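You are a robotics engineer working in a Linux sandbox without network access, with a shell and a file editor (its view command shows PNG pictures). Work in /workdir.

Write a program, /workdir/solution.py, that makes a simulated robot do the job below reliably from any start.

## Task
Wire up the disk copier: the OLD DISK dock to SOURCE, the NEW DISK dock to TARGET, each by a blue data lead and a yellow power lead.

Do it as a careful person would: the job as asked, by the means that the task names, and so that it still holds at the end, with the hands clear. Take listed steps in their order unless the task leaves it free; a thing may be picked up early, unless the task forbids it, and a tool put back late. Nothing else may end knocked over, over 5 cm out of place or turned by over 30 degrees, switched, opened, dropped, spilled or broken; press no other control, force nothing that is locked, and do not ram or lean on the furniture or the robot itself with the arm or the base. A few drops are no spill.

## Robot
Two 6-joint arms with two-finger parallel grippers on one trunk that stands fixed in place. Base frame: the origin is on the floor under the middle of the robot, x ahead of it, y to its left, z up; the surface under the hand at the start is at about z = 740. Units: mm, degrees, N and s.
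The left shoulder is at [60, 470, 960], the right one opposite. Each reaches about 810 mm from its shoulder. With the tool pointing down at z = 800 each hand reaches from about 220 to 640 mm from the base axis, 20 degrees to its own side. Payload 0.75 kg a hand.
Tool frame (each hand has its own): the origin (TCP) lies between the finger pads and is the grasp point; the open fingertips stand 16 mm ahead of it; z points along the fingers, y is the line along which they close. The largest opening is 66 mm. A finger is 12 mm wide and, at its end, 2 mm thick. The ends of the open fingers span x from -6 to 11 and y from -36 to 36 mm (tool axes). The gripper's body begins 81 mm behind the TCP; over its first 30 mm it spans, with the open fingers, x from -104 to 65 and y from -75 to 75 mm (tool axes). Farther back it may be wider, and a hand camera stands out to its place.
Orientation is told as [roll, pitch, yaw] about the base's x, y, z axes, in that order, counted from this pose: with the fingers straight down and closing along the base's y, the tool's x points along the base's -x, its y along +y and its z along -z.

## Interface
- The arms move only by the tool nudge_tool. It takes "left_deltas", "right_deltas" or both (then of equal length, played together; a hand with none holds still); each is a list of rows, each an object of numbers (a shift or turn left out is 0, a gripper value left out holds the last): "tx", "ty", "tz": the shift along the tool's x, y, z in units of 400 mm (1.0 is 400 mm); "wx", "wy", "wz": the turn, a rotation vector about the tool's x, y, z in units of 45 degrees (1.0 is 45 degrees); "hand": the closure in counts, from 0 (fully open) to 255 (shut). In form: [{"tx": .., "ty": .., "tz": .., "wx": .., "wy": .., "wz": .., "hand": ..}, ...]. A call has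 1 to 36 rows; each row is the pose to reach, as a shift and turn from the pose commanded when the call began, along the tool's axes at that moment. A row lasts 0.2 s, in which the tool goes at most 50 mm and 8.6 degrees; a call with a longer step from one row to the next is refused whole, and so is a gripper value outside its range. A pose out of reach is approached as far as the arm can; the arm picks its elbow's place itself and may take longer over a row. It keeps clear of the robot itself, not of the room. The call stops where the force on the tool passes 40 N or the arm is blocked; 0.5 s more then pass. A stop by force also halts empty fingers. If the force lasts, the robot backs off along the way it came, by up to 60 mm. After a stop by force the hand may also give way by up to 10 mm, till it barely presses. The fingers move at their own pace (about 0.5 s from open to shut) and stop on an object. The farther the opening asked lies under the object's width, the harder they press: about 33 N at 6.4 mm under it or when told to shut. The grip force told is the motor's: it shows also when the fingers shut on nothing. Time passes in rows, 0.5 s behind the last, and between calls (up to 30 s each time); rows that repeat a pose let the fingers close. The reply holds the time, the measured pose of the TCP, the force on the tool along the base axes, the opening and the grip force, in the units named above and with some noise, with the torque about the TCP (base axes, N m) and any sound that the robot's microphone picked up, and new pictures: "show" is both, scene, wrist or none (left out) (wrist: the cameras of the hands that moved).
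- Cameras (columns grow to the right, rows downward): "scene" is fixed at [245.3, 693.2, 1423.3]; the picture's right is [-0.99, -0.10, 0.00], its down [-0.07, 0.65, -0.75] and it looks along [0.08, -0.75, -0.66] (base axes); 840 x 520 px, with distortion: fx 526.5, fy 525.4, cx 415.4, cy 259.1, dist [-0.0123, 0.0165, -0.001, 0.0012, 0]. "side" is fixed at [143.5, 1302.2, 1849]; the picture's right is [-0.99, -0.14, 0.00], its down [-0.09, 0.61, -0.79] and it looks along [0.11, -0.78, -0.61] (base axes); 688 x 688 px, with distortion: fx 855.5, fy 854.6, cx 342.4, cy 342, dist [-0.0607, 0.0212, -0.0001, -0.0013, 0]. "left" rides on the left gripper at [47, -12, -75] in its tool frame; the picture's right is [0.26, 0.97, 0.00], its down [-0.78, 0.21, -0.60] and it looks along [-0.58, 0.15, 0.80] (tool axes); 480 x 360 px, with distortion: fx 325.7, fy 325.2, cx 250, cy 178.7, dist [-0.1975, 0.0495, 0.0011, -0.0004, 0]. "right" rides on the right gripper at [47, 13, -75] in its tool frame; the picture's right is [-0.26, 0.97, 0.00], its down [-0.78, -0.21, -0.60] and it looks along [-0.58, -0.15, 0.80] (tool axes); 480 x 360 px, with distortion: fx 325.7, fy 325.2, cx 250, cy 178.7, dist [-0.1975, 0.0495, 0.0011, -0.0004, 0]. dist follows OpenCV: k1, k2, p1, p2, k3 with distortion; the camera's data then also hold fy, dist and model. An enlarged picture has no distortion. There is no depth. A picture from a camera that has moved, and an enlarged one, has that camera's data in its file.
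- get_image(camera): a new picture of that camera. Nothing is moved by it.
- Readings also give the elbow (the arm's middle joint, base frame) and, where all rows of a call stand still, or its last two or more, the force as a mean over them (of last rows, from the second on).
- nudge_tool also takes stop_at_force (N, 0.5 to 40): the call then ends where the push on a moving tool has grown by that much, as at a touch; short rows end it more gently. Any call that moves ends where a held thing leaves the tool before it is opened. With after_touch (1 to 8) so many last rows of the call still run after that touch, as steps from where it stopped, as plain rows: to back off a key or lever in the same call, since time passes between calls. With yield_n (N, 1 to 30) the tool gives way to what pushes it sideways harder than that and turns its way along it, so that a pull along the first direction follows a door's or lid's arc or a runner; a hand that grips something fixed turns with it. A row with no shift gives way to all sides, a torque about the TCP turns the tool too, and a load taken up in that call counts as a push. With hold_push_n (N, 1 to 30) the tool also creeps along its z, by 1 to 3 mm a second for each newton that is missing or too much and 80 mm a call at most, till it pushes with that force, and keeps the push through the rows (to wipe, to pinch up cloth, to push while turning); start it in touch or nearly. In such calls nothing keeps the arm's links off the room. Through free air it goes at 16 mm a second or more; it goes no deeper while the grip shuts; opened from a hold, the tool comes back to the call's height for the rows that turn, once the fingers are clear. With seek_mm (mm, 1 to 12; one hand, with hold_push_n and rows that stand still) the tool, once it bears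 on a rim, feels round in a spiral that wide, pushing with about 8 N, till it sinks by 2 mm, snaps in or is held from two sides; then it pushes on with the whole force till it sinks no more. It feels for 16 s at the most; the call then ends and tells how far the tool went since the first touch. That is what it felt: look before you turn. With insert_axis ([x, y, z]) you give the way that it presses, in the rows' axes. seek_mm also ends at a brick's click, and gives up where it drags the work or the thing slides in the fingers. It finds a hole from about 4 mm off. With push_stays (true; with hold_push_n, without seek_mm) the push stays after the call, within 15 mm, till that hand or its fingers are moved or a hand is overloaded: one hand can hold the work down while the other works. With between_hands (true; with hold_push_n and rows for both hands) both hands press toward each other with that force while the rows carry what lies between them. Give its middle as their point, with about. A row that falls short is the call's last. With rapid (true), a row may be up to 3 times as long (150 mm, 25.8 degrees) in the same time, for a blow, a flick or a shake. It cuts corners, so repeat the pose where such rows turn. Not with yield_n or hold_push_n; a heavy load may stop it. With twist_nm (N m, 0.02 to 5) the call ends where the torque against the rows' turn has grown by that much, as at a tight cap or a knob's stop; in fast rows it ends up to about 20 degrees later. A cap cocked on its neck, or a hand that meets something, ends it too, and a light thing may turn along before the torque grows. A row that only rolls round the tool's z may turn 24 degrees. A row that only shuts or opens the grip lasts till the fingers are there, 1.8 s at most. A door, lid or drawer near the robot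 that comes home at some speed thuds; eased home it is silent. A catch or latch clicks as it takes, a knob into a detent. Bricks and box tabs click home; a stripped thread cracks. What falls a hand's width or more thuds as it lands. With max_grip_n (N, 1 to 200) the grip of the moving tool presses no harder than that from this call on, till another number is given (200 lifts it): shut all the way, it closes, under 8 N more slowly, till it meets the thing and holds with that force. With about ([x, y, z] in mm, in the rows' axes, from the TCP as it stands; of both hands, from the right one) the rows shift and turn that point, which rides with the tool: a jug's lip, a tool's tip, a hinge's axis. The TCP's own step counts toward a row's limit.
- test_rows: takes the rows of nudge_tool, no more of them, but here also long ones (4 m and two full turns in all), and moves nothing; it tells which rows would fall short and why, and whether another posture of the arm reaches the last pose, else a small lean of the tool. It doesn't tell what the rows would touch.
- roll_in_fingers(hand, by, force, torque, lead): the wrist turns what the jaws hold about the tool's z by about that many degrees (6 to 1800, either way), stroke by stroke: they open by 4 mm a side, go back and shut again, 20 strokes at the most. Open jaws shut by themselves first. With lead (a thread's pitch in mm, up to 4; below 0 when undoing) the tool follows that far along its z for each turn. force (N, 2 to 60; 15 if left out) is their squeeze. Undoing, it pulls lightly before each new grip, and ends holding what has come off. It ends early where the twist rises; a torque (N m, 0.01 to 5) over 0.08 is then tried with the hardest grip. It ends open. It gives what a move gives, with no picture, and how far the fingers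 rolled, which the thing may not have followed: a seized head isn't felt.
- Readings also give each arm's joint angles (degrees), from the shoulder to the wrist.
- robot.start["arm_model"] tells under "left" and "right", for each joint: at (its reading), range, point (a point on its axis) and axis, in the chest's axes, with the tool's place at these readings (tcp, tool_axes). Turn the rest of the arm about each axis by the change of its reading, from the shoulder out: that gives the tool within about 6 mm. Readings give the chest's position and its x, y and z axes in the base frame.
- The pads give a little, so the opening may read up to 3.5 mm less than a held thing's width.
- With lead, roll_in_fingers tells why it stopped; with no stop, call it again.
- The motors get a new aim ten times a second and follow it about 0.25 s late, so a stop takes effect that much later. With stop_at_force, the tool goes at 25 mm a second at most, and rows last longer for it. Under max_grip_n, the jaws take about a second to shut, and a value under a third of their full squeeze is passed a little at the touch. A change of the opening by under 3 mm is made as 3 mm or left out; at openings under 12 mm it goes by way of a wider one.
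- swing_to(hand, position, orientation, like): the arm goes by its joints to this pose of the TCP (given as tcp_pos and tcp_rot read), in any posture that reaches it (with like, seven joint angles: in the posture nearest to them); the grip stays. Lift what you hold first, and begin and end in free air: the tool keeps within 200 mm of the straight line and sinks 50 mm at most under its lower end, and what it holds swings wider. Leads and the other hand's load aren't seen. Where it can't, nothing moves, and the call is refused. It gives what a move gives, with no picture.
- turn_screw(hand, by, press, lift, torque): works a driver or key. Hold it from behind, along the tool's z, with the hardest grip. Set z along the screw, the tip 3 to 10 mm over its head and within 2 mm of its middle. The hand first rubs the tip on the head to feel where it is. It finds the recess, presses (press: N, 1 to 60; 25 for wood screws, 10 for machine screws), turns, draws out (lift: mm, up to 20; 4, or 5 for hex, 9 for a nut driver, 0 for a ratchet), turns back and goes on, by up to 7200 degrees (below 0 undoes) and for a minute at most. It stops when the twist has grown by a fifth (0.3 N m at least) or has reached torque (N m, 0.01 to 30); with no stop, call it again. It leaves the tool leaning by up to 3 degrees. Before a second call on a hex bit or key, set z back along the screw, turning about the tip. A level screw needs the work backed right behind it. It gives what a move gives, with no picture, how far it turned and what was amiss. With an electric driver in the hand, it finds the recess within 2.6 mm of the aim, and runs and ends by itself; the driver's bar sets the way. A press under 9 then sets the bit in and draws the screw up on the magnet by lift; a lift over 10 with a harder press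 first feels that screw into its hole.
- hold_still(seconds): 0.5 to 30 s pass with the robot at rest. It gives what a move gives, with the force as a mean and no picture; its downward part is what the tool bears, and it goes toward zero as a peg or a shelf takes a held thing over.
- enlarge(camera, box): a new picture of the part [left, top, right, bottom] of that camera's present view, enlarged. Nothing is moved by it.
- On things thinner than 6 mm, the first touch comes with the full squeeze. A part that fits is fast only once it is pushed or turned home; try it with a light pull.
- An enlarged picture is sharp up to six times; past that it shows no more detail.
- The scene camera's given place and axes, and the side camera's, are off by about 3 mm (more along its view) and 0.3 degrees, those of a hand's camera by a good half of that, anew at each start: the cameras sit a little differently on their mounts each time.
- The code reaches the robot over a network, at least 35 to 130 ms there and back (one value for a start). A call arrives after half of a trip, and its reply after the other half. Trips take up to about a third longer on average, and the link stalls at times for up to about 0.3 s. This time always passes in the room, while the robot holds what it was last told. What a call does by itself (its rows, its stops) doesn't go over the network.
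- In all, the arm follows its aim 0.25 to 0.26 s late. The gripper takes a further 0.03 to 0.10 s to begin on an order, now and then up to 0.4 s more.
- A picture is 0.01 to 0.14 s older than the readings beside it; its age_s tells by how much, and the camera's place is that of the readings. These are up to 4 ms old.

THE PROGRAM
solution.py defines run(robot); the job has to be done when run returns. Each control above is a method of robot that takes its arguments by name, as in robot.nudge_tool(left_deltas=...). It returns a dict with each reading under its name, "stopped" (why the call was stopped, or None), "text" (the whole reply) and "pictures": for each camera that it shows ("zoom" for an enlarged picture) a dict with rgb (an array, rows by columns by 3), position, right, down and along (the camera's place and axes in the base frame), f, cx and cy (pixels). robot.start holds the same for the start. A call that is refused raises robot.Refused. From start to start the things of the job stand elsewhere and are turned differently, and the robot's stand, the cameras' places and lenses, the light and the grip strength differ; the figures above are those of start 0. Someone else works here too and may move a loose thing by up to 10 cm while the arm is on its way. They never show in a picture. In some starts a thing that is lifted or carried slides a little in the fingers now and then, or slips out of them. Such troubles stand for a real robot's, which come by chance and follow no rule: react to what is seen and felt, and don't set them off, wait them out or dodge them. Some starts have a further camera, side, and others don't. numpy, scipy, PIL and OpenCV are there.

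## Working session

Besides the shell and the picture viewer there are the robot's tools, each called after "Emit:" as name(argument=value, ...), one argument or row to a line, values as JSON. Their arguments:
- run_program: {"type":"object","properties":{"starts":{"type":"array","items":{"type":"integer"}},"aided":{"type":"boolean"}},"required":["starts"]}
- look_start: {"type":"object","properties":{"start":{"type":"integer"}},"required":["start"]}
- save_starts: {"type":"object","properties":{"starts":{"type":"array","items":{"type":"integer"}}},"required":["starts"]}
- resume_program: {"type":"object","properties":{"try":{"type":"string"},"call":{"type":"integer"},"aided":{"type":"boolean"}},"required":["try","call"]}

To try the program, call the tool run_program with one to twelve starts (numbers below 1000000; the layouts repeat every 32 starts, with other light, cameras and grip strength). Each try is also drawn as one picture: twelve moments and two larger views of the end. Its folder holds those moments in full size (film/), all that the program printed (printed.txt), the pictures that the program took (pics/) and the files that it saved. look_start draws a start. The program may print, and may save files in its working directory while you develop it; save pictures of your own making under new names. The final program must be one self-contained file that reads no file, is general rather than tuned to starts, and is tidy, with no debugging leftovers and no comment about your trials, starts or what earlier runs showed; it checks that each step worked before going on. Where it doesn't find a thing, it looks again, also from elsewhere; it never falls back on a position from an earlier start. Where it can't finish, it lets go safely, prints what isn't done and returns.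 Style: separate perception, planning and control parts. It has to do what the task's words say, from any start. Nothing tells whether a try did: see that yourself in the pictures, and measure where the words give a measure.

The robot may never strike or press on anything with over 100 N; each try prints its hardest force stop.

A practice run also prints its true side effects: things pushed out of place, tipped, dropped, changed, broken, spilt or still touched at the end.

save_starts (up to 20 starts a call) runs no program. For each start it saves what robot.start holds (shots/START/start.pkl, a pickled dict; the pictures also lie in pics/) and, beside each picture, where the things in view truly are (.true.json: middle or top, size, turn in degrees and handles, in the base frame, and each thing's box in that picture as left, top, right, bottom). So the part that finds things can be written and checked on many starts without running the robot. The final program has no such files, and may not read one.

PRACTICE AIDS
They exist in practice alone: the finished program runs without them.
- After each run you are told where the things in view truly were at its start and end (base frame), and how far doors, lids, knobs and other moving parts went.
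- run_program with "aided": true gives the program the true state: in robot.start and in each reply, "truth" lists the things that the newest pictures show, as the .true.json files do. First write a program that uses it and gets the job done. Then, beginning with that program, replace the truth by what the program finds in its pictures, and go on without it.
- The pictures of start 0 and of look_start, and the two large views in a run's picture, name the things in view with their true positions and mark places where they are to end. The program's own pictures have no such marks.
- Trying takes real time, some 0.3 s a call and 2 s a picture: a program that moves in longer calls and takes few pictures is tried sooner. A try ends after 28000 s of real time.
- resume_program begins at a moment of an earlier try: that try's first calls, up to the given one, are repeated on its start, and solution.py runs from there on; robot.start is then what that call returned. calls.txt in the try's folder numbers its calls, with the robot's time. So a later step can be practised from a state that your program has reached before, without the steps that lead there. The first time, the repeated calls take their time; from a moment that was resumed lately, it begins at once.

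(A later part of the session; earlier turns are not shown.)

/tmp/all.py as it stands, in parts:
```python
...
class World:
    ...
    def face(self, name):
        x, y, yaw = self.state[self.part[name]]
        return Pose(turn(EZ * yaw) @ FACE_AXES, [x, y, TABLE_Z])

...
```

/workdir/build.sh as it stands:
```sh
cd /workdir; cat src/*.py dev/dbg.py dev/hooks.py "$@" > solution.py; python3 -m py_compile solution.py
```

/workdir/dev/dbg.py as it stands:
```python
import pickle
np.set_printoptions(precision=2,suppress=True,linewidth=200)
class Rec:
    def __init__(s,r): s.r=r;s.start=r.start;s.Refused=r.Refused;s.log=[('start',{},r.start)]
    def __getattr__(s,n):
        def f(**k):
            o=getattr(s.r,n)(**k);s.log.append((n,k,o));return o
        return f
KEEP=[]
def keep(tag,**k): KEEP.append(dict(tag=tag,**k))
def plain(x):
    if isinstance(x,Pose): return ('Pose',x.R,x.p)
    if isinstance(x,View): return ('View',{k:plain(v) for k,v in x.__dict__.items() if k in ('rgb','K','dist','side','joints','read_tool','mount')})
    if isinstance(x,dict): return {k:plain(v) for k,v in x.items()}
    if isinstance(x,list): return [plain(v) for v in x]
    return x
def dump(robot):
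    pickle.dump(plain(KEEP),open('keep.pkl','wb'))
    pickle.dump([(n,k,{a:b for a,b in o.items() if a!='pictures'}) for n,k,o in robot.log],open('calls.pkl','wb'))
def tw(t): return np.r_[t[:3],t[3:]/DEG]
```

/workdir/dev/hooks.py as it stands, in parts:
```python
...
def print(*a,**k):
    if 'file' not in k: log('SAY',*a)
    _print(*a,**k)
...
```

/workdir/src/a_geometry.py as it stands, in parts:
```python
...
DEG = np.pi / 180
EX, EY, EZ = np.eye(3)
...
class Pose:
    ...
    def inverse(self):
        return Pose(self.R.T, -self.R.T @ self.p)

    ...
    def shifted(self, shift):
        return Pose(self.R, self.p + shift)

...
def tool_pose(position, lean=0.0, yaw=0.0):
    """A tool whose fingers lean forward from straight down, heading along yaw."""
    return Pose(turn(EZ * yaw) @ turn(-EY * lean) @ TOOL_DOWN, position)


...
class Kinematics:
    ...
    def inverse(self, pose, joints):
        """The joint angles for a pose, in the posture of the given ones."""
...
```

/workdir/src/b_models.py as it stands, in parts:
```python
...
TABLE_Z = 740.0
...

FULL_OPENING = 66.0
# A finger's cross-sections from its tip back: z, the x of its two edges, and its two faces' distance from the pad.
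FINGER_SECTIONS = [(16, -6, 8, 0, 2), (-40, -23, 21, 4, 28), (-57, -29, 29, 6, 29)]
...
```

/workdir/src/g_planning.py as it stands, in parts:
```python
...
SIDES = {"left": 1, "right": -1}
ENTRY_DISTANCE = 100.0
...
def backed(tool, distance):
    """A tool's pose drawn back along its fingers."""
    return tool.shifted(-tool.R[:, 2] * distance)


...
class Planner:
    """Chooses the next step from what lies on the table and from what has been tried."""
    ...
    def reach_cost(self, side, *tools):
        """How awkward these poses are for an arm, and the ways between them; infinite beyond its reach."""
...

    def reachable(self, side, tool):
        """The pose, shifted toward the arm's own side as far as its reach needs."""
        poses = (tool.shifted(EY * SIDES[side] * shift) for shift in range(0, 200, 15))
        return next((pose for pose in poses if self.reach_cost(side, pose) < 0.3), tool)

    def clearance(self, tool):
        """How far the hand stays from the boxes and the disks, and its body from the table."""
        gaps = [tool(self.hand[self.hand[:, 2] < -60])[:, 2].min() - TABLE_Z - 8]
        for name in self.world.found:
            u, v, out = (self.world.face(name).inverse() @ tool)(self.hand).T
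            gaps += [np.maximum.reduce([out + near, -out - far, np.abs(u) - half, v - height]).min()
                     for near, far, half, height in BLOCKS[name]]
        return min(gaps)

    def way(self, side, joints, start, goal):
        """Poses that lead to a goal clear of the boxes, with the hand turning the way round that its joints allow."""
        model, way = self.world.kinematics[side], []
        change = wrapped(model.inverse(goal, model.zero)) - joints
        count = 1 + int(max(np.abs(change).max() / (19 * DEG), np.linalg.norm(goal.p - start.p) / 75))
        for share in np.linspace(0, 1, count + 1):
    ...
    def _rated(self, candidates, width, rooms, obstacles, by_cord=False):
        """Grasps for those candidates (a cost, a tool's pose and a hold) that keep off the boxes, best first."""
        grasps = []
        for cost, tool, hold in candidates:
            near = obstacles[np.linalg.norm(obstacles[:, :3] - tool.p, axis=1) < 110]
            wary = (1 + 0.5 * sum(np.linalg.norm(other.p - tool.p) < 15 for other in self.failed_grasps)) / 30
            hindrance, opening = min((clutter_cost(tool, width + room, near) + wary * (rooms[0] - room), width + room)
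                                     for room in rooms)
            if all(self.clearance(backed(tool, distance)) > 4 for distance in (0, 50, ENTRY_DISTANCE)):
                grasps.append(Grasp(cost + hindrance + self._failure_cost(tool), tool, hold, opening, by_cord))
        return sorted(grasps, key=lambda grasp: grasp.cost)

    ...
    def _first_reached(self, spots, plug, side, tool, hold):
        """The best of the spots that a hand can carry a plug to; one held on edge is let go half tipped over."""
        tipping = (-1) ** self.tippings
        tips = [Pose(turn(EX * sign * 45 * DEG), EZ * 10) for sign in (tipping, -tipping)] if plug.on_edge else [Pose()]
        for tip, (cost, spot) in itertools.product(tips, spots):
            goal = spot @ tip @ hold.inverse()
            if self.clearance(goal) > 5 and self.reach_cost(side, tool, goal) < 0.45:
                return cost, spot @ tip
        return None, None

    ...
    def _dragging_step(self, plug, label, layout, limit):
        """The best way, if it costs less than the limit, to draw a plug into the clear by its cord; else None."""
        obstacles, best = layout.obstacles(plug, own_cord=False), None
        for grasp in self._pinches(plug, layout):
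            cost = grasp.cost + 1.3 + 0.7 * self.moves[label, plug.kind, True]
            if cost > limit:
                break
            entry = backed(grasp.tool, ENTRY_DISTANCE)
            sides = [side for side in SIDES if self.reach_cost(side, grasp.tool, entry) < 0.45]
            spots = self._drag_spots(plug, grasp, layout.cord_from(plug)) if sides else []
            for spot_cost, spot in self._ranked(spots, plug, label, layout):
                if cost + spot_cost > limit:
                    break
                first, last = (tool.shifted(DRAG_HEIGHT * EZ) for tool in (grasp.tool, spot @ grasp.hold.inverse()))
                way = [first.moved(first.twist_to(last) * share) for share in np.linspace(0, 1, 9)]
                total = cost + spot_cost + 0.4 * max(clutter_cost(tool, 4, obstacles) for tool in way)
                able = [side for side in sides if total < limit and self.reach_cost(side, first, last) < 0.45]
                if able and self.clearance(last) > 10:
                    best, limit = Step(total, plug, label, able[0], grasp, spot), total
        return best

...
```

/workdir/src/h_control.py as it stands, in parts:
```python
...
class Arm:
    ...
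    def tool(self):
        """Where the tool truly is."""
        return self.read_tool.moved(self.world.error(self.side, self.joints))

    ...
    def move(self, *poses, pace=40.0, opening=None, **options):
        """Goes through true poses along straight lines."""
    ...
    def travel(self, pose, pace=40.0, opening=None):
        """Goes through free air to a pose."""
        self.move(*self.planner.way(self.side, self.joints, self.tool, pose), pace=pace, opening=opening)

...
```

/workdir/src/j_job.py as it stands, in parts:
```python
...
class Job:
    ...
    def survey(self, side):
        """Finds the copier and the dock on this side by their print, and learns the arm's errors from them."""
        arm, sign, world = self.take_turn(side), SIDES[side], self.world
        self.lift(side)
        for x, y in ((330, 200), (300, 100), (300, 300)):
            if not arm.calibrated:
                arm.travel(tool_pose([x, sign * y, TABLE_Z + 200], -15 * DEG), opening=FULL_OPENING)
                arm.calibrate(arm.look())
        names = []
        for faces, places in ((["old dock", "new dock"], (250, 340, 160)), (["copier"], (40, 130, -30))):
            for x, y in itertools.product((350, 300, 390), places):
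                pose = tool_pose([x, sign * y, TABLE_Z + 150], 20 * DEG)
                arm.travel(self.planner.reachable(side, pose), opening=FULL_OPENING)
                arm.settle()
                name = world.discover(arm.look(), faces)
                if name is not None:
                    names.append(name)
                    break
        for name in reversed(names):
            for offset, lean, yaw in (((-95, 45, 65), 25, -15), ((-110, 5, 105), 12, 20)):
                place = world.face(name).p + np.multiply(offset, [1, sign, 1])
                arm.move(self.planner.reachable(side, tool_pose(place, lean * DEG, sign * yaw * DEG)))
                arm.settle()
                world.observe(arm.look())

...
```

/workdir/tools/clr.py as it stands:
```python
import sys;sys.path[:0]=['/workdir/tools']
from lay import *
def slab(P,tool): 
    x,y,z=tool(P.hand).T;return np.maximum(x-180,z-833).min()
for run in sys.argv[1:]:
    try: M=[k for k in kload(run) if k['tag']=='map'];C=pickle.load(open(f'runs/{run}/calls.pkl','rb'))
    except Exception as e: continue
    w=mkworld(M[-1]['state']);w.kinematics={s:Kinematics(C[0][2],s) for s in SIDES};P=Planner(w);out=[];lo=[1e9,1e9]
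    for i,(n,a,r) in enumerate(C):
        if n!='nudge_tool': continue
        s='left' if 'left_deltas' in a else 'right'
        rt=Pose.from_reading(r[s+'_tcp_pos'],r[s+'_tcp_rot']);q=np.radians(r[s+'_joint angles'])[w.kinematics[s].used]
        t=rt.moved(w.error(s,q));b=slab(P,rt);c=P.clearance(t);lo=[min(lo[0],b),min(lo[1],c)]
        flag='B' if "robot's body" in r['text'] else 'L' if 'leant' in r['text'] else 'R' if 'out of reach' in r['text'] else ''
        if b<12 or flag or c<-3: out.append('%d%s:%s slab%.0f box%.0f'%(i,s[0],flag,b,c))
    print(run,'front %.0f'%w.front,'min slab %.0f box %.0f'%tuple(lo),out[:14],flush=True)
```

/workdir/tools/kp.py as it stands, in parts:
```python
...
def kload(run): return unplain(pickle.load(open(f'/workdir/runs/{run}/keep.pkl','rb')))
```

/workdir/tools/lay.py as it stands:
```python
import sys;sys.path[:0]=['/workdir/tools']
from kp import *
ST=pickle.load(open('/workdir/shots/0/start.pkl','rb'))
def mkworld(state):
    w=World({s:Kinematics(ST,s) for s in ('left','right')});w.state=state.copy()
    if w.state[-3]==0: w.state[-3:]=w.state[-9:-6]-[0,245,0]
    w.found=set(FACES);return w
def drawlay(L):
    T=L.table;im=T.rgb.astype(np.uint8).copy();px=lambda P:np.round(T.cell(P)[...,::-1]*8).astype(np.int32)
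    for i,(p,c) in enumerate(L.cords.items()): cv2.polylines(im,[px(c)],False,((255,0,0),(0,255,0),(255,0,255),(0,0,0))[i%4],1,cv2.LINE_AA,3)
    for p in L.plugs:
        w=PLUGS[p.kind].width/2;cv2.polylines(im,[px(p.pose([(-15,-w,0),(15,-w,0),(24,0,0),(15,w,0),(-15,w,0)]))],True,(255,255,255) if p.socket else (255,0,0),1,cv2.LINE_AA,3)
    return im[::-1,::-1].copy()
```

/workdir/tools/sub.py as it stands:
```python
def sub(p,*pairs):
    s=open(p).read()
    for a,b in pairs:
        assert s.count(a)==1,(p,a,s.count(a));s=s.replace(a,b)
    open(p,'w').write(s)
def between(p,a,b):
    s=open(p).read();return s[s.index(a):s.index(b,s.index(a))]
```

```bash
cd /workdir && python3 - <<'E'
import sys;sys.path[:0]=['tools']
from sub import sub
sub('src/b_models.py',
('''FULL_OPENING = 66.0
''','''# The front and the top of the deck on which the robot's arms stand.
DECK_FRONT, DECK_TOP = 182.0, 835.0
FULL_OPENING = 66.0
'''))
sub('src/g_planning.py',
('''    def reachable(self, side, tool):
        """The pose, shifted toward the arm's own side as far as its reach needs."""
        poses = (tool.shifted(EY * SIDES[side] * shift) for shift in range(0, 200, 15))
        return next((pose for pose in poses if self.reach_cost(side, pose) < 0.3), tool)

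    def clearance(self, tool):
        """How far the hand stays from the boxes and the disks, and its body from the table."""
        gaps = [tool(self.hand[self.hand[:, 2] < -60])[:, 2].min() - TABLE_Z - 8]
''','''    def reachable(self, side, position, lean, yaw=0.0):
        """The tool's pose, made more upright or shifted toward the arm's own side as far as its reach needs."""
        poses = [tool_pose(position + EY * SIDES[side] * shift, lean - less * DEG, yaw)
                 for shift in range(0, 200, 15) for less in (0, 6, 12)]
        return next((pose for pose in poses if self.reach_cost(side, pose) < 0.3), poses[0])

    def clearance(self, tool):
        """How far the hand stays from the robot's deck, the boxes and the disks, and its body from the table."""
        x, _, z = tool(self.hand).T
        gaps = [np.maximum(x - DECK_FRONT, z - DECK_TOP).min(), z[self.hand[:, 2] < -60].min() - TABLE_Z - 8]
'''),
('''        return min(gaps)

''','''        return min(gaps)

    def entry_clearance(self, tool):
        """The least clearance as the hand comes to a pose along its fingers, or leaves it."""
        return min(self.clearance(backed(tool, distance)) for distance in (0, ENTRY_DISTANCE / 2, ENTRY_DISTANCE))

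'''),
('''            if all(self.clearance(backed(tool, distance)) > 4 for distance in (0, 50, ENTRY_DISTANCE)):''',
 '''            if self.entry_clearance(tool) > 4:'''),
('''            if self.clearance(goal) > 5 and self.reach_cost(side, tool, goal) < 0.45:''',
 '''            if self.entry_clearance(goal) > 5 and self.reach_cost(side, tool, goal) < 0.45:'''),
('''                if able and self.clearance(last) > 10:''','''                if able and self.entry_clearance(last) > 10:'''))
sub('src/j_job.py',
('''                pose = tool_pose([x, sign * y, TABLE_Z + 150], 20 * DEG)
                arm.travel(self.planner.reachable(side, pose), opening=FULL_OPENING)
''','''                arm.travel(self.planner.reachable(side, [x, sign * y, TABLE_Z + 150], 20 * DEG), opening=FULL_OPENING)
'''),
('''                arm.move(self.planner.reachable(side, tool_pose(place, lean * DEG, sign * yaw * DEG)))
''','''                arm.move(self.planner.reachable(side, place, lean * DEG, sign * yaw * DEG))
'''))
E
cat > tools/surv.py <<'E'
import sys;sys.path[:0]=['/workdir/tools']
from lay import *
seen=set()
for d in sorted(glob.glob('/workdir/runs/0[23]*')):
    run=d.split('/')[-1];lay=int(run.split('start')[1])%32
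    if lay in seen or run<'022': continue
    try: M=[k for k in kload(run) if k['tag']=='map']
    except Exception: continue
    if not M: continue
    seen.add(lay);w=mkworld(M[-1]['state']);P=Planner(w);out=[]
    for side,dock in (('left','old dock'),('right','new dock')):
        s=SIDES[side];last=P.reachable(side,[350,s*40,890],20*DEG);m=w.kinematics[side]
        for name in ('copier',dock):
            for offset, lean, yaw in (((-95, 45, 65), 25, -15), ((-110, 5, 105), 12, 20)):
                place=w.face(name).p+np.multiply(offset,[1,s,1]);p=P.reachable(side,place,lean*DEG,s*yaw*DEG)
                q=m.inverse(p,m.zero)/DEG;ln=np.arccos(-p.R[2,2])/DEG;c=P.reach_cost(side,last,p);last=p
                if abs(ln-lean)>1 or abs(p.p[1]-place[1])>1 or c>0.2: out.append('%s %s dy%.0f lean%.0f w%.0f c%.2f'%(side[0],name[:3],p.p[1]-place[1],ln,q[4],c))
    print(lay,'front %.0f'%w.front,out,flush=True)
E
python3 tools/surv.py
```

```text
0 front 506 ['r new dy0 lean25 w12 c0.21', 'r new dy0 lean12 w45 c0.21']
4 front 506 []
5 front 505 ['r new dy0 lean25 w12 c0.20', 'r new dy0 lean12 w45 c0.20']
6 front 503 ['r new dy0 lean25 w12 c0.21', 'r new dy0 lean12 w45 c0.21']
7 front 509 ['l old dy0 lean19 w17 c0.08', 'r cop dy-75 lean12 w80 c0.07']
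11 front 505 ['r new dy0 lean25 w11 c0.22', 'r new dy0 lean12 w44 c0.22']
15 front 505 ['r new dy0 lean25 w12 c0.21', 'r new dy0 lean12 w45 c0.21']
17 front 509 []
18 front 507 ['r new dy0 lean25 w12 c0.21', 'r new dy0 lean12 w45 c0.21']
19 front 501 ['r new dy0 lean25 w11 c0.21', 'r new dy0 lean12 w44 c0.21']
20 front 502 ['r new dy0 lean25 w11 c0.23', 'r new dy0 lean12 w44 c0.23']
21 front 502 ['r new dy0 lean25 w12 c0.21', 'r new dy0 lean12 w45 c0.21']
22 front 508 ['r new dy0 lean25 w12 c0.20', 'r new dy0 lean12 w45 c0.20']
23 front 513 []
25 front 454 ['l old dy0 lean25 w12 c0.21', 'l old dy0 lean12 w44 c0.21', 'r new dy0 lean25 w11 c0.22', 'r new dy0 lean12 w43 c0.22']
26 front 506 ['r new dy0 lean25 w12 c0.20', 'r new dy0 lean12 w45 c0.20']
27 front 516 []
28 front 505 []
29 front 509 ['l old dy0 lean19 w17 c0.08', 'r cop dy-75 lean12 w80 c0.06']
30 front 503 ['r new dy0 lean25 w12 c0.21', 'r new dy0 lean12 w45 c0.21']
10 front 505 []
12 front 507 ['r new dy0 lean25 w12 c0.20', 'r new dy0 lean12 w45 c0.20']
13 front 511 []
1 front 507 ['r new dy0 lean25 w11 c0.22', 'r new dy0 lean12 w44 c0.22']
14 front 510 ['r new dy0 lean25 w12 c0.21', 'r new dy0 lean12 w45 c0.21']
16 front 508 ['l old dy0 lean25 w10 c0.24', 'l old dy0 lean12 w44 c0.24', 'r cop dy-15 lean12 w81 c0.14']
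2 front 459 ['l old dy0 lean19 w12 c0.19', 'r cop dy-45 lean12 w84 c0.22', 'r new dy0 lean25 w21 c0.22']
3 front 515 []
8 front 455 ['l old dy0 lean25 w12 c0.20', 'l old dy0 lean12 w44 c0.20', 'r new dy0 lean25 w11 c0.23', 'r new dy0 lean12 w43 c0.23']
9 front 508 ['r new dy0 lean25 w12 c0.21', 'r new dy0 lean12 w45 c0.21']
31 front 501 []
24 front 454 ['l old dy0 lean19 w14 c0.15']
```

```bash
cd /workdir && time python3 tools/replan2.py 035_start80024 028_start6152 027_start64 027_start57 028_start2050 2>&1 | tail -30; grep -E "STEP|SAY" runs/035_start80024/log.txt | cut -c1-200
```

```text
start80024 2 old 1.53 d 315 75 S  | new 1.3 p[432, 386]>O @[300, 263] g0.5 1s
50 STEP (2.32, 'power', array([390., 279., 746.]), 0, 'left', 'SOURCE', None, '', array([ 2.7,  0. , 13.8]), np.float64(26.0), 29.0, 0.0)
95 STEP (1.26, 'power', array([432., 385., 746.]), 0, 'left', 'OLD DISK', (array([325., 263., 746.]), 0), '', array([-3.3,  0. , 18.6]), np.float64(0.0), 29.0, 0.52)
107 SAY Trying again: stopped in row 3 (left hand): the arm was blocked (hand on something outside); the commanded pose is now the measured one
127 STEP (1.53, 'data', array([315.,  75., 745.]), 0, 'left', 'SOURCE', None, '', array([ 2.9,  0. , 14.2]), np.float64(26.0), 34.0, 0.0)
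170 STEP (0.94, 'data', array([363., 184., 745.]), 0, 'left', 'OLD DISK', None, '', array([ 2.9,  0. , 14.2]), np.float64(26.0), 34.0, 0.83)
215 STEP (2.38, 'data', array([318.,  21., 745.]), 0, 'left', 'TARGET', None, '', array([ 2.9,  0. , 14.2]), np.float64(26.0), 34.0, 0.0)
224 STEP (1.64, 'data', array([320.,  21., 745.]), 0, 'left', 'TARGET', None, '', array([ 2.9,  0. , 14.2]), np.float64(26.0), 34.0, 0.0)
270 STEP (0.0, 'data', array([364., -91., 745.]), 0, 'right', 'NEW DISK', None, '', array([ 2.9,  0. , 14.2]), np.float64(26.0), 34.0, 0.0)
317 STEP (1.71, 'power', array([ 314., -174.,  746.]), 0, 'right', 'TARGET', None, '', array([ 2.8,  0. , 14.1]), np.float64(31.0), 29.0, 0.06)
365 STEP (2.14, 'power', array([ 390., -258.,  746.]), 0, 'right', 'NEW DISK', (array([ 314., -201.,  746.]), -38), 'CORD', array([-111.1,   24.8,   40.9]), np.float64(14.9), 24.0, 0.61)
375 SAY Trying again: stopped in row 1 (right hand): the arm was blocked (hand on the robot's body); the commanded pose is now the measured one
380 SAY Looking again: stopped in row 1 (right hand): the arm was blocked (hand on the robot's body); the commanded pose is now the measured one
393 STEP (0.18, 'power', array([ 311., -202.,  746.]), 0, 'right', 'NEW DISK', None, '', array([ 2.8,  0. , 14.1]), np.float64(31.0), 29.0, 0.18)
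438 STEP (4.49, 'power', array([417., 364., 746.]), 0, 'left', 'OLD DISK', (array([365., 322., 746.]), 41), 'CORD', array([-129.3,  -62.3,    9.2]), np.float64(-0.0), 17.0, 1.23)
447 STEP (4.36, 'power', array([422., 371., 746.]), 0, 'left', 'OLD DISK', (array([351., 310., 745.]), 41), 'CORD', array([-134.3,  -43.1,   47.1]), np.float64(14.9), 24.0, 1.69)
464 STEP (2.1, 'power', array([350., 302., 746.]), 0, 'left', 'OLD DISK', None, '', array([ 2.8,  0. , 14.1]), np.float64(31.0), 18.0, 2.1)
543 SAY All four leads are plugged in.
real	5m11.661s
user	5m8.657s
sys	0m2.536s
```

```bash
cd /workdir && awk 'length>120{print FILENAME": "FNR}' src/*.py; rm -f dev/resume.txt; mkdir -p bak/src036 && cp src/*.py bak/src036/ && sh build.sh && python3 -c "import ast;ast.parse(open('solution.py').read())"; df -h /workdir | tail -1
```

```text
/dev/vda        252G   12G   70G  14% /
```

Emit:
run_program(
  starts=[80024,200002,200008,200025,200004,200032,200007,200029,200012,200013],
)

```text
start 80024: the program ran to its end; ended at 785 s after 517 calls; force stops 0; side effects: none; picture: runs/036_start80024/film.png
truly, at the start (base frame, mm): blue data lead middle [245.0, 169.0, 743.0]; blue data plug middle [365.0, 183.0, 745.0], turned -113.0 degrees; blue data plug middle [318.0, 72.0, 745.0], turned -113.0 degrees; blue data lead middle [245.0, -75.0, 743.0]; blue data plug middle [323.0, 17.0, 745.0], turned -70.0 degrees; blue data plug middle [364.0, -96.0, 745.0], turned -70.0 degrees; yellow power lead middle [317.0, 367.0, 743.0]; yellow power plug middle [436.0, 388.0, 745.0], turned -110.0 degrees; yellow power plug middle [395.0, 275.0, 745.0], turned -110.0 degrees; yellow power lead middle [267.0, -274.0, 743.0]; yellow power plug middle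 [327.0, -168.0, 745.0], turned -59.0 degrees; yellow power plug middle [388.0, -272.0, 745.0], turned -59.0 degrees
truly, at the end (base frame, mm): blue data lead middle [358.0, 189.0, 774.0]; blue data plug middle [444.0, 310.0, 792.0], turned -90.0 degrees; blue data plug middle [444.0, 68.0, 792.0], turned -91.0 degrees; blue data lead middle [358.0, -108.0, 773.0]; blue data plug middle [444.0, 12.0, 792.0], turned -89.0 degrees; blue data plug middle [444.0, -230.0, 793.0], turned -92.0 degrees; yellow power lead middle [345.0, 191.0, 767.0]; yellow power plug middle [445.0, 260.0, 792.0], turned -90.0 degrees; yellow power plug middle [445.0, 120.0, 792.0], turned -90.0 degrees; yellow power lead middle [344.0, -111.0, 770.0]; yellow power plug middle [445.0, -40.0, 792.0], turned -90.0 degrees; yellow power plug middle [445.0, -180.0, 792.0], turned -90.0 degrees; vented base cover middle [160.0, 575.0, 747.0], turned -90.0 degrees; electric cross screwdriver middle [379.0, 800.0, 899.0], turned -90.0 degrees; way bar (green end pushed in: it drives in; red: o middle [374.0, 800.0, 848.0], slid to 5.0 (shut -5.0, open 5.0)
truly, parts that move: way bar (green end pushed in: it drives in; red: o slides from -5 (shut) to 5 (open) mm: 5 at the start, 5 to 5 on the way, 5 at the end; electric cross screwdriver shaft turns from 0 (shut) to 360 (open) degrees: 0 at the start, 0 to 0 on the way, 0 at the end
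All four leads are plugged in.
dT dN pT pdrag pN pS pm pO dS x dO real 1195 s

start 200002: the program ran to its end; ended at 634 s after 452 calls; force stops 0; side effects: none; picture: runs/036_start200002/film.png
truly, at the start (base frame, mm): blue data lead middle [264.0, 202.0, 744.0]; blue data plug middle [375.0, 251.0, 745.0], turned -93.0 degrees; blue data plug middle [363.0, 134.0, 745.0], turned -97.0 degrees; blue data lead middle [299.0, 8.0, 743.0]; blue data plug middle [394.0, 82.0, 745.0], turned -82.0 degrees; blue data plug middle [411.0, -37.0, 745.0], turned -82.0 degrees; yellow power lead middle [289.0, 320.0, 743.0]; yellow power plug middle [371.0, 408.0, 745.0], turned -73.0 degrees; yellow power plug middle [406.0, 293.0, 745.0], turned -74.0 degrees; yellow power lead middle [284.0, -106.0, 744.0]; yellow power plug middle [334.0, 4.0, 746.0], turned -55.0 degrees; yellow power plug middle [405.0, -94.0, 745.0], turned -55.0 degrees
truly, at the end (base frame, mm): blue data lead middle [358.0, 239.0, 773.0]; blue data plug middle [444.0, 360.0, 792.0], turned -89.0 degrees; blue data plug middle [444.0, 119.0, 792.0], turned -91.0 degrees; blue data lead middle [358.0, -60.0, 773.0]; blue data plug middle [444.0, 61.0, 792.0], turned -88.0 degrees; blue data plug middle [444.0, -180.0, 792.0], turned -90.0 degrees; yellow power lead middle [345.0, 241.0, 767.0]; yellow power plug middle [445.0, 310.0, 793.0], turned -90.0 degrees; yellow power plug middle [445.0, 170.0, 792.0], turned -90.0 degrees; yellow power lead middle [345.0, -61.0, 767.0]; yellow power plug middle [444.0, 10.0, 792.0], turned -90.0 degrees; yellow power plug middle [445.0, -130.0, 792.0], turned -90.0 degrees; blue screw stand middle [320.0, 660.0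, 745.0], turned -90.0 degrees; vented base cover middle [160.0, 625.0, 747.0], turned -90.0 degrees
truly, parts that move: electric cross screwdriver shaft turns from 0 (shut) to 360 (open) degrees: 0 at the start, 0 to 0 on the way, 0 at the end
All four leads are plugged in.
dS dO pS pO pT pN dT dN real 985 s

start 200008: the program ran to its end; ended at 702 s after 495 calls; force stops 0; side effects: none; picture: runs/036_start200008/film.png
truly, at the start (base frame, mm): blue data lead middle [259.0, -18.0, 744.0]; blue data plug middle [371.0, 26.0, 745.0], turned -97.0 degrees; blue data plug middle [354.0, -92.0, 745.0], turned -99.0 degrees; blue data lead middle [283.0, -30.0, 743.0]; blue data plug middle [406.0, -41.0, 745.0], turned -124.0 degrees; blue data plug middle [333.0, -139.0, 745.0], turned -120.0 degrees; yellow power lead middle [257.0, 293.0, 743.0]; yellow power plug middle [378.0, 301.0, 745.0], turned -116.0 degrees; yellow power plug middle [325.0, 193.0, 745.0], turned -116.0 degrees; yellow power lead middle [267.0, -268.0, 743.0]; yellow power plug middle [364.0, -196.0, 745.0], turned -83.0 degrees; yellow power plug middle [378.0, -315.0, 745.0], turned -83.0 degrees
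truly, at the end (base frame, mm): blue data lead middle [357.0, 139.0, 776.0]; blue data plug middle [444.0, 260.0, 792.0], turned -90.0 degrees; blue data plug middle [444.0, 18.0, 792.0], turned -90.0 degrees; blue data lead middle [359.0, -157.0, 774.0]; blue data plug middle [444.0, -38.0, 792.0], turned -90.0 degrees; blue data plug middle [444.0, -280.0, 792.0], turned -91.0 degrees; yellow power lead middle [345.0, 140.0, 767.0]; yellow power plug middle [445.0, 210.0, 792.0], turned -90.0 degrees; yellow power plug middle [445.0, 70.0, 792.0], turned -90.0 degrees; yellow power lead middle [345.0, -160.0, 766.0]; yellow power plug middle [445.0, -90.0, 792.0], turned -89.0 degrees; yellow power plug middle [445.0, -230.0, 792.0], turned -90.0 degrees; blue screw stand middle [320.0, 560.0, 745.0], turned -90.0 degrees; vented base cover middle [160.0, 525.0, 747.0], turned -90.0 degrees; electric cross screwdriver middle [379.0, 750.0, 899.0], turned -90.0 degrees; way bar (green end pushed in: it drives in; red: o middle [374.0, 750.0, 848.0], slid to 5.0 (shut -5.0, open 5.0)
truly, parts that move: way bar (green end pushed in: it drives in; red: o slides from -5 (shut) to 5 (open) mm: 5 at the start, 5 to 5 on the way, 5 at the end
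All four leads are plugged in.
pS pO dm dS dO pT pN dN ddrag dT real 1112 s

start 200025: the program ran to its end; ended at 744 s after 529 calls; force stops 0; side effects: none; picture: runs/036_start200025/film.png
truly, at the start (base frame, mm): blue data lead middle [240.0, 26.0, 743.0]; blue data plug middle [360.0, 43.0, 745.0], turned -112.0 degrees; blue data plug middle [315.0, -69.0, 745.0], turned -112.0 degrees; blue data lead middle [302.0, -100.0, 743.0]; blue data plug middle [394.0, -41.0, 745.0], turned -78.0 degrees; blue data plug middle [418.0, -159.0, 745.0], turned -78.0 degrees; yellow power lead middle [304.0, 235.0, 743.0]; yellow power plug middle [371.0, 335.0, 745.0], turned -64.0 degrees; yellow power plug middle [424.0, 228.0, 745.0], turned -64.0 degrees; yellow power lead middle [255.0, -301.0, 743.0]; yellow power plug middle [347.0, -223.0, 745.0], turned -80.0 degrees; yellow power plug middle [369.0, -341.0, 745.0], turned -80.0 degrees
truly, at the end (base frame, mm): blue data lead middle [358.0, 139.0, 774.0]; blue data plug middle [444.0, 260.0, 793.0], turned -89.0 degrees; blue data plug middle [444.0, 18.0, 792.0], turned -91.0 degrees; blue data lead middle [359.0, -153.0, 776.0]; blue data plug middle [444.0, -39.0, 792.0], turned -88.0 degrees; blue data plug middle [444.0, -280.0, 793.0], turned -90.0 degrees; yellow power lead middle [345.0, 140.0, 767.0]; yellow power plug middle [445.0, 210.0, 792.0], turned -90.0 degrees; yellow power plug middle [445.0, 70.0, 792.0], turned -90.0 degrees; yellow power lead middle [345.0, -160.0, 768.0]; yellow power plug middle [445.0, -90.0, 792.0], turned -90.0 degrees; yellow power plug middle [444.0, -230.0, 792.0], turned -90.0 degrees; vented base cover middle [160.0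, 525.0, 747.0], turned -90.0 degrees; electric cross screwdriver middle [379.0, 750.0, 899.0], turned -90.0 degrees; way bar (green end pushed in: it drives in; red: o middle [374.0, 750.0, 848.0], slid to 5.0 (shut -5.0, open 5.0); electric cross screwdriver shaft middle [380.0, 750.0, 795.0], turned to 0.0 degrees (shut 0.0, open 360.0)
truly, parts that move: electric cross screwdriver shaft turns from 0 (shut) to 360 (open) degrees: 0 at the start, 0 to 0 on the way, 0 at the end; way bar (green end pushed in: it drives in; red: o slides from -5 (shut) to 5 (open) mm: 5 at the start, 5 to 5 on the way, 5 at the end
Trying again: held like this, the plug can't go in
All four leads are plugged in.
dm pS pO dS dS dO pT pN dT dN real 1174 s

start 200004: the program ran to its end; ended at 699 s after 500 calls; force stops 0; side effects: none; picture: runs/036_start200004/film.png
truly, at the start (base frame, mm): blue data lead middle [342.0, -59.0, 743.0]; blue data plug middle [421.0, 34.0, 745.0], turned -70.0 degrees; blue data plug middle [461.0, -79.0, 745.0], turned -70.0 degrees; blue data lead middle [317.0, 91.0, 745.0]; blue data plug middle [432.0, 90.0, 745.0], turned -124.0 degrees; blue data plug middle [379.0, -18.0, 745.0], turned -120.0 degrees; yellow power lead middle [336.0, 160.0, 743.0]; yellow power plug middle [399.0, 263.0, 745.0], turned -61.0 degrees; yellow power plug middle [458.0, 158.0, 745.0], turned -61.0 degrees; yellow power lead middle [283.0, -175.0, 743.0]; yellow power plug middle [375.0, -96.0, 746.0], turned -79.0 degrees; yellow power plug middle [397.0, -214.0, 745.0], turned -79.0 degrees
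truly, at the end (base frame, mm): blue data lead middle [408.0, -159.0, 774.0]; blue data plug middle [494.0, -38.0, 792.0], turned -89.0 degrees; blue data plug middle [494.0, -280.0, 792.0], turned -90.0 degrees; blue data lead middle [408.0, 139.0, 773.0]; blue data plug middle [494.0, 259.0, 792.0], turned -88.0 degrees; blue data plug middle [494.0, 19.0, 792.0], turned -92.0 degrees; yellow power lead middle [395.0, 140.0, 767.0]; yellow power plug middle [495.0, 210.0, 792.0], turned -90.0 degrees; yellow power plug middle [494.0, 70.0, 792.0], turned -90.0 degrees; yellow power lead middle [395.0, -160.0, 767.0]; yellow power plug middle [495.0, -90.0, 792.0], turned -90.0 degrees; yellow power plug middle [495.0, -230.0, 792.0], turned -90.0 degrees; vented base cover middle [210.0, 525.0, 747.0], turned -90.0 degrees; blue screw stand middle [370.0, 560.0, 745.0], turned -90.0 degrees; electric cross screwdriver middle [429.0, 750.0, 899.0], turned -90.0 degrees; electric cross screwdriver shaft middle [430.0, 750.0, 795.0], turned to 0.0 degrees (shut 0.0, open 360.0)
truly, parts that move: way bar (green end pushed in: it drives in; red: o slides from -5 (shut) to 5 (open) mm: 5 at the start, 5 to 5 on the way, 5 at the end; electric cross screwdriver shaft turns from 0 (shut) to 360 (open) degrees: 0 at the start, 0 to 0 on the way, 0 at the end
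All four leads are plugged in.
dS dO pS pO dm pT pN ddrag dT dN real 1119 s

start 200032: the program ran to its end; ended at 700 s after 504 calls; force stops 0; side effects: none; picture: runs/036_start200032/film.png
truly, at the start (base frame, mm): blue data lead middle [314.0, -1.0, 744.0]; blue data plug middle [433.0, 28.0, 745.0], turned -108.0 degrees; blue data plug middle [395.0, -88.0, 745.0], turned -103.0 degrees; blue data lead middle [310.0, -107.0, 743.0]; blue data plug middle [405.0, -36.0, 745.0], turned -92.0 degrees; blue data plug middle [422.0, -165.0, 745.0], turned -87.0 degrees; yellow power lead middle [345.0, 232.0, 743.0]; yellow power plug middle [414.0, 332.0, 745.0], turned -64.0 degrees; yellow power plug middle [466.0, 224.0, 745.0], turned -64.0 degrees; yellow power lead middle [248.0, -289.0, 742.0]; yellow power plug middle [331.0, -200.0, 745.0], turned -73.0 degrees; yellow power plug middle [366.0, -315.0, 745.0], turned -73.0 degrees
truly, at the end (base frame, mm): blue data lead middle [408.0, 139.0, 775.0]; blue data plug middle [494.0, 260.0, 793.0], turned -90.0 degrees; blue data plug middle [494.0, 18.0, 792.0], turned -91.0 degrees; blue data lead middle [408.0, -159.0, 773.0]; blue data plug middle [494.0, -39.0, 792.0], turned -89.0 degrees; blue data plug middle [494.0, -279.0, 792.0], turned -92.0 degrees; yellow power lead middle [395.0, 140.0, 768.0]; yellow power plug middle [495.0, 210.0, 792.0], turned -90.0 degrees; yellow power plug middle [495.0, 70.0, 792.0], turned -90.0 degrees; yellow power lead middle [394.0, -160.0, 770.0]; yellow power plug middle [495.0, -90.0, 792.0], turned -90.0 degrees; yellow power plug middle [495.0, -230.0, 792.0], turned -90.0 degrees; vented base cover middle [210.0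, 525.0, 747.0], turned -90.0 degrees; blue screw stand middle [370.0, 560.0, 745.0], turned -90.0 degrees; electric cross screwdriver middle [429.0, 750.0, 899.0], turned -90.0 degrees; way bar (green end pushed in: it drives in; red: o middle [424.0, 750.0, 848.0], slid to 5.0 (shut -5.0, open 5.0)
truly, parts that move: electric cross screwdriver shaft turns from 0 (shut) to 360 (open) degrees: 0 at the start, 0 to 0 on the way, 0 at the end; way bar (green end pushed in: it drives in; red: o slides from -5 (shut) to 5 (open) mm: 5 at the start, 5 to 5 on the way, 5 at the end
All four leads are plugged in.
dm pS pO dS x dO x dT dN pT pN real 1119 s

start 200007: the program ran to its end; ended at 657 s after 474 calls; force stops 0; side effects: none; picture: runs/036_start200007/film.png
truly, at the start (base frame, mm): blue data lead middle [335.0, 169.0, 743.0]; blue data plug middle [435.0, 218.0, 745.0], turned -89.0 degrees; blue data plug middle [437.0, 98.0, 745.0], turned -89.0 degrees; blue data lead middle [314.0, 5.0, 744.0]; blue data plug middle [426.0, 50.0, 745.0], turned -98.0 degrees; blue data plug middle [410.0, -69.0, 745.0], turned -97.0 degrees; yellow power lead middle [265.0, 294.0, 743.0]; yellow power plug middle [379.0, 332.0, 745.0], turned -102.0 degrees; yellow power plug middle [356.0, 214.0, 746.0], turned -102.0 degrees; yellow power lead middle [366.0, -91.0, 743.0]; yellow power plug middle [481.0, -51.0, 745.0], turned -101.0 degrees; yellow power plug middle [458.0, -169.0, 745.0], turned -101.0 degrees
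truly, at the end (base frame, mm): blue data lead middle [411.0, 246.0, 775.0]; blue data plug middle [494.0, 360.0, 792.0], turned -90.0 degrees; blue data plug middle [494.0, 118.0, 792.0], turned -91.0 degrees; blue data lead middle [408.0, -59.0, 772.0]; blue data plug middle [494.0, 62.0, 792.0], turned -88.0 degrees; blue data plug middle [494.0, -180.0, 792.0], turned -91.0 degrees; yellow power lead middle [395.0, 241.0, 766.0]; yellow power plug middle [495.0, 310.0, 792.0], turned -90.0 degrees; yellow power plug middle [495.0, 170.0, 792.0], turned -90.0 degrees; yellow power lead middle [396.0, -57.0, 766.0]; yellow power plug middle [495.0, 10.0, 792.0], turned -90.0 degrees; yellow power plug middle [495.0, -130.0, 792.0], turned -90.0 degrees; vented base cover middle [210.0, 625.0, 747.0], turned -90.0 degrees
All four leads are plugged in.
pS pO dS dO pm dT dN pT pN real 1045 s

start 200029: the program ran to its end; ended at 732 s after 501 calls; force stops 0; side effects: none; picture: runs/036_start200029/film.png
truly, at the start (base frame, mm): blue data lead middle [322.0, 15.0, 743.0]; blue data plug middle [405.0, 103.0, 745.0], turned -73.0 degrees; blue data plug middle [440.0, -11.0, 745.0], turned -73.0 degrees; blue data lead middle [292.0, 85.0, 744.0]; blue data plug middle [386.0, 162.0, 745.0], turned -80.0 degrees; blue data plug middle [406.0, 43.0, 745.0], turned -80.0 degrees; yellow power lead middle [330.0, 343.0, 743.0]; yellow power plug middle [447.0, 372.0, 745.0], turned -106.0 degrees; yellow power plug middle [414.0, 257.0, 745.0], turned -106.0 degrees; yellow power lead middle [324.0, -203.0, 743.0]; yellow power plug middle [428.0, -141.0, 745.0], turned -89.0 degrees; yellow power plug middle [431.0, -261.0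, 745.0], turned -89.0 degrees
truly, at the end (base frame, mm): blue data lead middle [407.0, -58.0, 775.0]; blue data plug middle [494.0, 62.0, 792.0], turned -89.0 degrees; blue data plug middle [494.0, -179.0, 792.0], turned -92.0 degrees; blue data lead middle [408.0, 239.0, 774.0]; blue data plug middle [494.0, 360.0, 793.0], turned -90.0 degrees; blue data plug middle [494.0, 118.0, 792.0], turned -91.0 degrees; yellow power lead middle [395.0, 241.0, 767.0]; yellow power plug middle [495.0, 310.0, 792.0], turned -90.0 degrees; yellow power plug middle [495.0, 170.0, 792.0], turned -90.0 degrees; yellow power lead middle [395.0, -61.0, 769.0]; yellow power plug middle [495.0, 10.0, 793.0], turned -90.0 degrees; yellow power plug middle [495.0, -130.0, 792.0], turned -90.0 degrees; vented base cover middle [210.0, 625.0, 747.0], turned -90.0 degrees; blue screw stand middle [370.0, 660.0, 745.0], turned -90.0 degrees
All four leads are plugged in.
dm pS pO dS dO pm dT dN pN pT real 1138 s

start 200012: the program ran to its end; ended at 670 s after 478 calls; force stops 0; side effects: none; picture: runs/036_start200012/film.png
truly, at the start (base frame, mm): blue data lead middle [346.0, 63.0, 743.0]; blue data plug middle [434.0, 147.0, 745.0], turned -76.0 degrees; blue data plug middle [463.0, 30.0, 745.0], turned -76.0 degrees; blue data lead middle [322.0, -127.0, 743.0]; blue data plug middle [388.0, -26.0, 745.0], turned -63.0 degrees; blue data plug middle [443.0, -133.0, 745.0], turned -63.0 degrees; yellow power lead middle [321.0, 151.0, 744.0]; yellow power plug middle [418.0, 223.0, 745.0], turned -83.0 degrees; yellow power plug middle [432.0, 104.0, 745.0], turned -83.0 degrees; yellow power lead middle [248.0, -175.0, 743.0]; yellow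 power plug middle [358.0, -123.0, 746.0], turned -95.0 degrees; yellow power plug middle [349.0, -243.0, 745.0], turned -94.0 degrees
truly, at the end (base frame, mm): blue data lead middle [408.0, 139.0, 774.0]; blue data plug middle [494.0, 260.0, 793.0], turned -90.0 degrees; blue data plug middle [494.0, 18.0, 792.0], turned -91.0 degrees; blue data lead middle [408.0, -159.0, 774.0]; blue data plug middle [494.0, -38.0, 792.0], turned -89.0 degrees; blue data plug middle [494.0, -280.0, 793.0], turned -90.0 degrees; yellow power lead middle [395.0, 140.0, 766.0]; yellow power plug middle [494.0, 210.0, 792.0], turned -90.0 degrees; yellow power plug middle [495.0, 70.0, 792.0], turned -90.0 degrees; yellow power lead middle [395.0, -161.0, 767.0]; yellow power plug middle [494.0, -90.0, 792.0], turned -90.0 degrees; yellow power plug middle [494.0, -230.0, 792.0], turned -90.0 degrees; vented base cover middle [210.0, 525.0, 747.0], turned -90.0 degrees; blue screw stand middle [370.0, 560.0, 745.0], turned -90.0 degrees; way bar (green end pushed in: it drives in; red: o middle [424.0, 750.0, 848.0], slid to 5.0 (shut -5.0, open 5.0); tool block middle [430.0, 750.0, 775.0], turned -90.0 degrees
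truly, parts that move: way bar (green end pushed in: it drives in; red: o slides from -5 (shut) to 5 (open) mm: 5 at the start, 5 to 5 on the way, 5 at the end
All four leads are plugged in.
pO pS x dS x dO pT pN dT x dN real 1064 s

start 200013: the program ran to its end; ended at 774 s after 517 calls; force stops 0; side effects: none; picture: runs/036_start200013/film.png
truly, at the start (base frame, mm): blue data lead middle [338.0, -53.0, 743.0]; blue data plug middle [425.0, 31.0, 745.0], turned -78.0 degrees; blue data plug middle [454.0, -86.0, 745.0], turned -76.0 degrees; blue data lead middle [290.0, -50.0, 744.0]; blue data plug middle [405.0, -14.0, 745.0], turned -100.0 degrees; blue data plug middle [380.0, -129.0, 745.0], turned -102.0 degrees; yellow power lead middle [292.0, 208.0, 743.0]; yellow power plug middle [353.0, 313.0, 745.0], turned -60.0 degrees; yellow power plug middle [413.0, 209.0, 745.0], turned -60.0 degrees; yellow power lead middle [260.0, -210.0, 742.0]; yellow power plug middle [378.0, -183.0, 745.0], turned -107.0 degrees; yellow power plug middle [344.0, -298.0, 745.0], turned -107.0 degrees
truly, at the end (base frame, mm): blue data lead middle [407.0, 140.0, 776.0]; blue data plug middle [494.0, 260.0, 793.0], turned -90.0 degrees; blue data plug middle [494.0, 19.0, 792.0], turned -92.0 degrees; blue data lead middle [408.0, -159.0, 775.0]; blue data plug middle [494.0, -39.0, 792.0], turned -89.0 degrees; blue data plug middle [494.0, -280.0, 792.0], turned -90.0 degrees; yellow power lead middle [395.0, 140.0, 767.0]; yellow power plug middle [495.0, 210.0, 792.0], turned -90.0 degrees; yellow power plug middle [495.0, 70.0, 792.0], turned -90.0 degrees; yellow power lead middle [395.0, -161.0, 768.0]; yellow power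 plug middle [495.0, -90.0, 792.0], turned -90.0 degrees; yellow power plug middle [495.0, -230.0, 792.0], turned -90.0 degrees; cover screw middle [370.0, 515.0, 752.0], turned -90.0 degrees; cover screw middle [370.0, 545.0, 752.0], turned -90.0 degrees; vented base cover middle [210.0, 525.0, 747.0], turned -90.0 degrees; cover screw middle [370.0, 575.0, 752.0], turned -90.0 degrees
All four leads are plugged in.
pS pO pT pN dT dN dm ddrag dS dO real 1171 s
```

```bash
cd /workdir; python3 tools/clr.py $(ls runs | grep -E '^036'); grep -h -E "SAY|^[0-9]+ !" runs/036_*/log.txt | cut -c1-170 | sort -k2 | uniq -c -f1 | sort -rn | head -20
```

```text
036_start200002 front 459 min slab 41 box 4 []
036_start200004 front 507 min slab 46 box 4 []
036_start200007 front 510 min slab 38 box 3 []
036_start200008 front 456 min slab 12 box 3 ['52l: slab12 box10']
036_start200012 front 506 min slab 45 box 4 []
036_start200013 front 511 min slab 64 box 3 []
036_start200025 front 452 min slab 22 box 2 []
036_start200029 front 509 min slab 68 box 3 []
036_start200032 front 506 min slab 14 box 2 []
036_start80024 front 452 min slab 7 box -7 ['148r: slab7 box6', '327l: slab190 box-7']
     10 452 SAY All four leads are plugged in.
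      1 187 SAY Trying again: held like this, the plug can't go in
```

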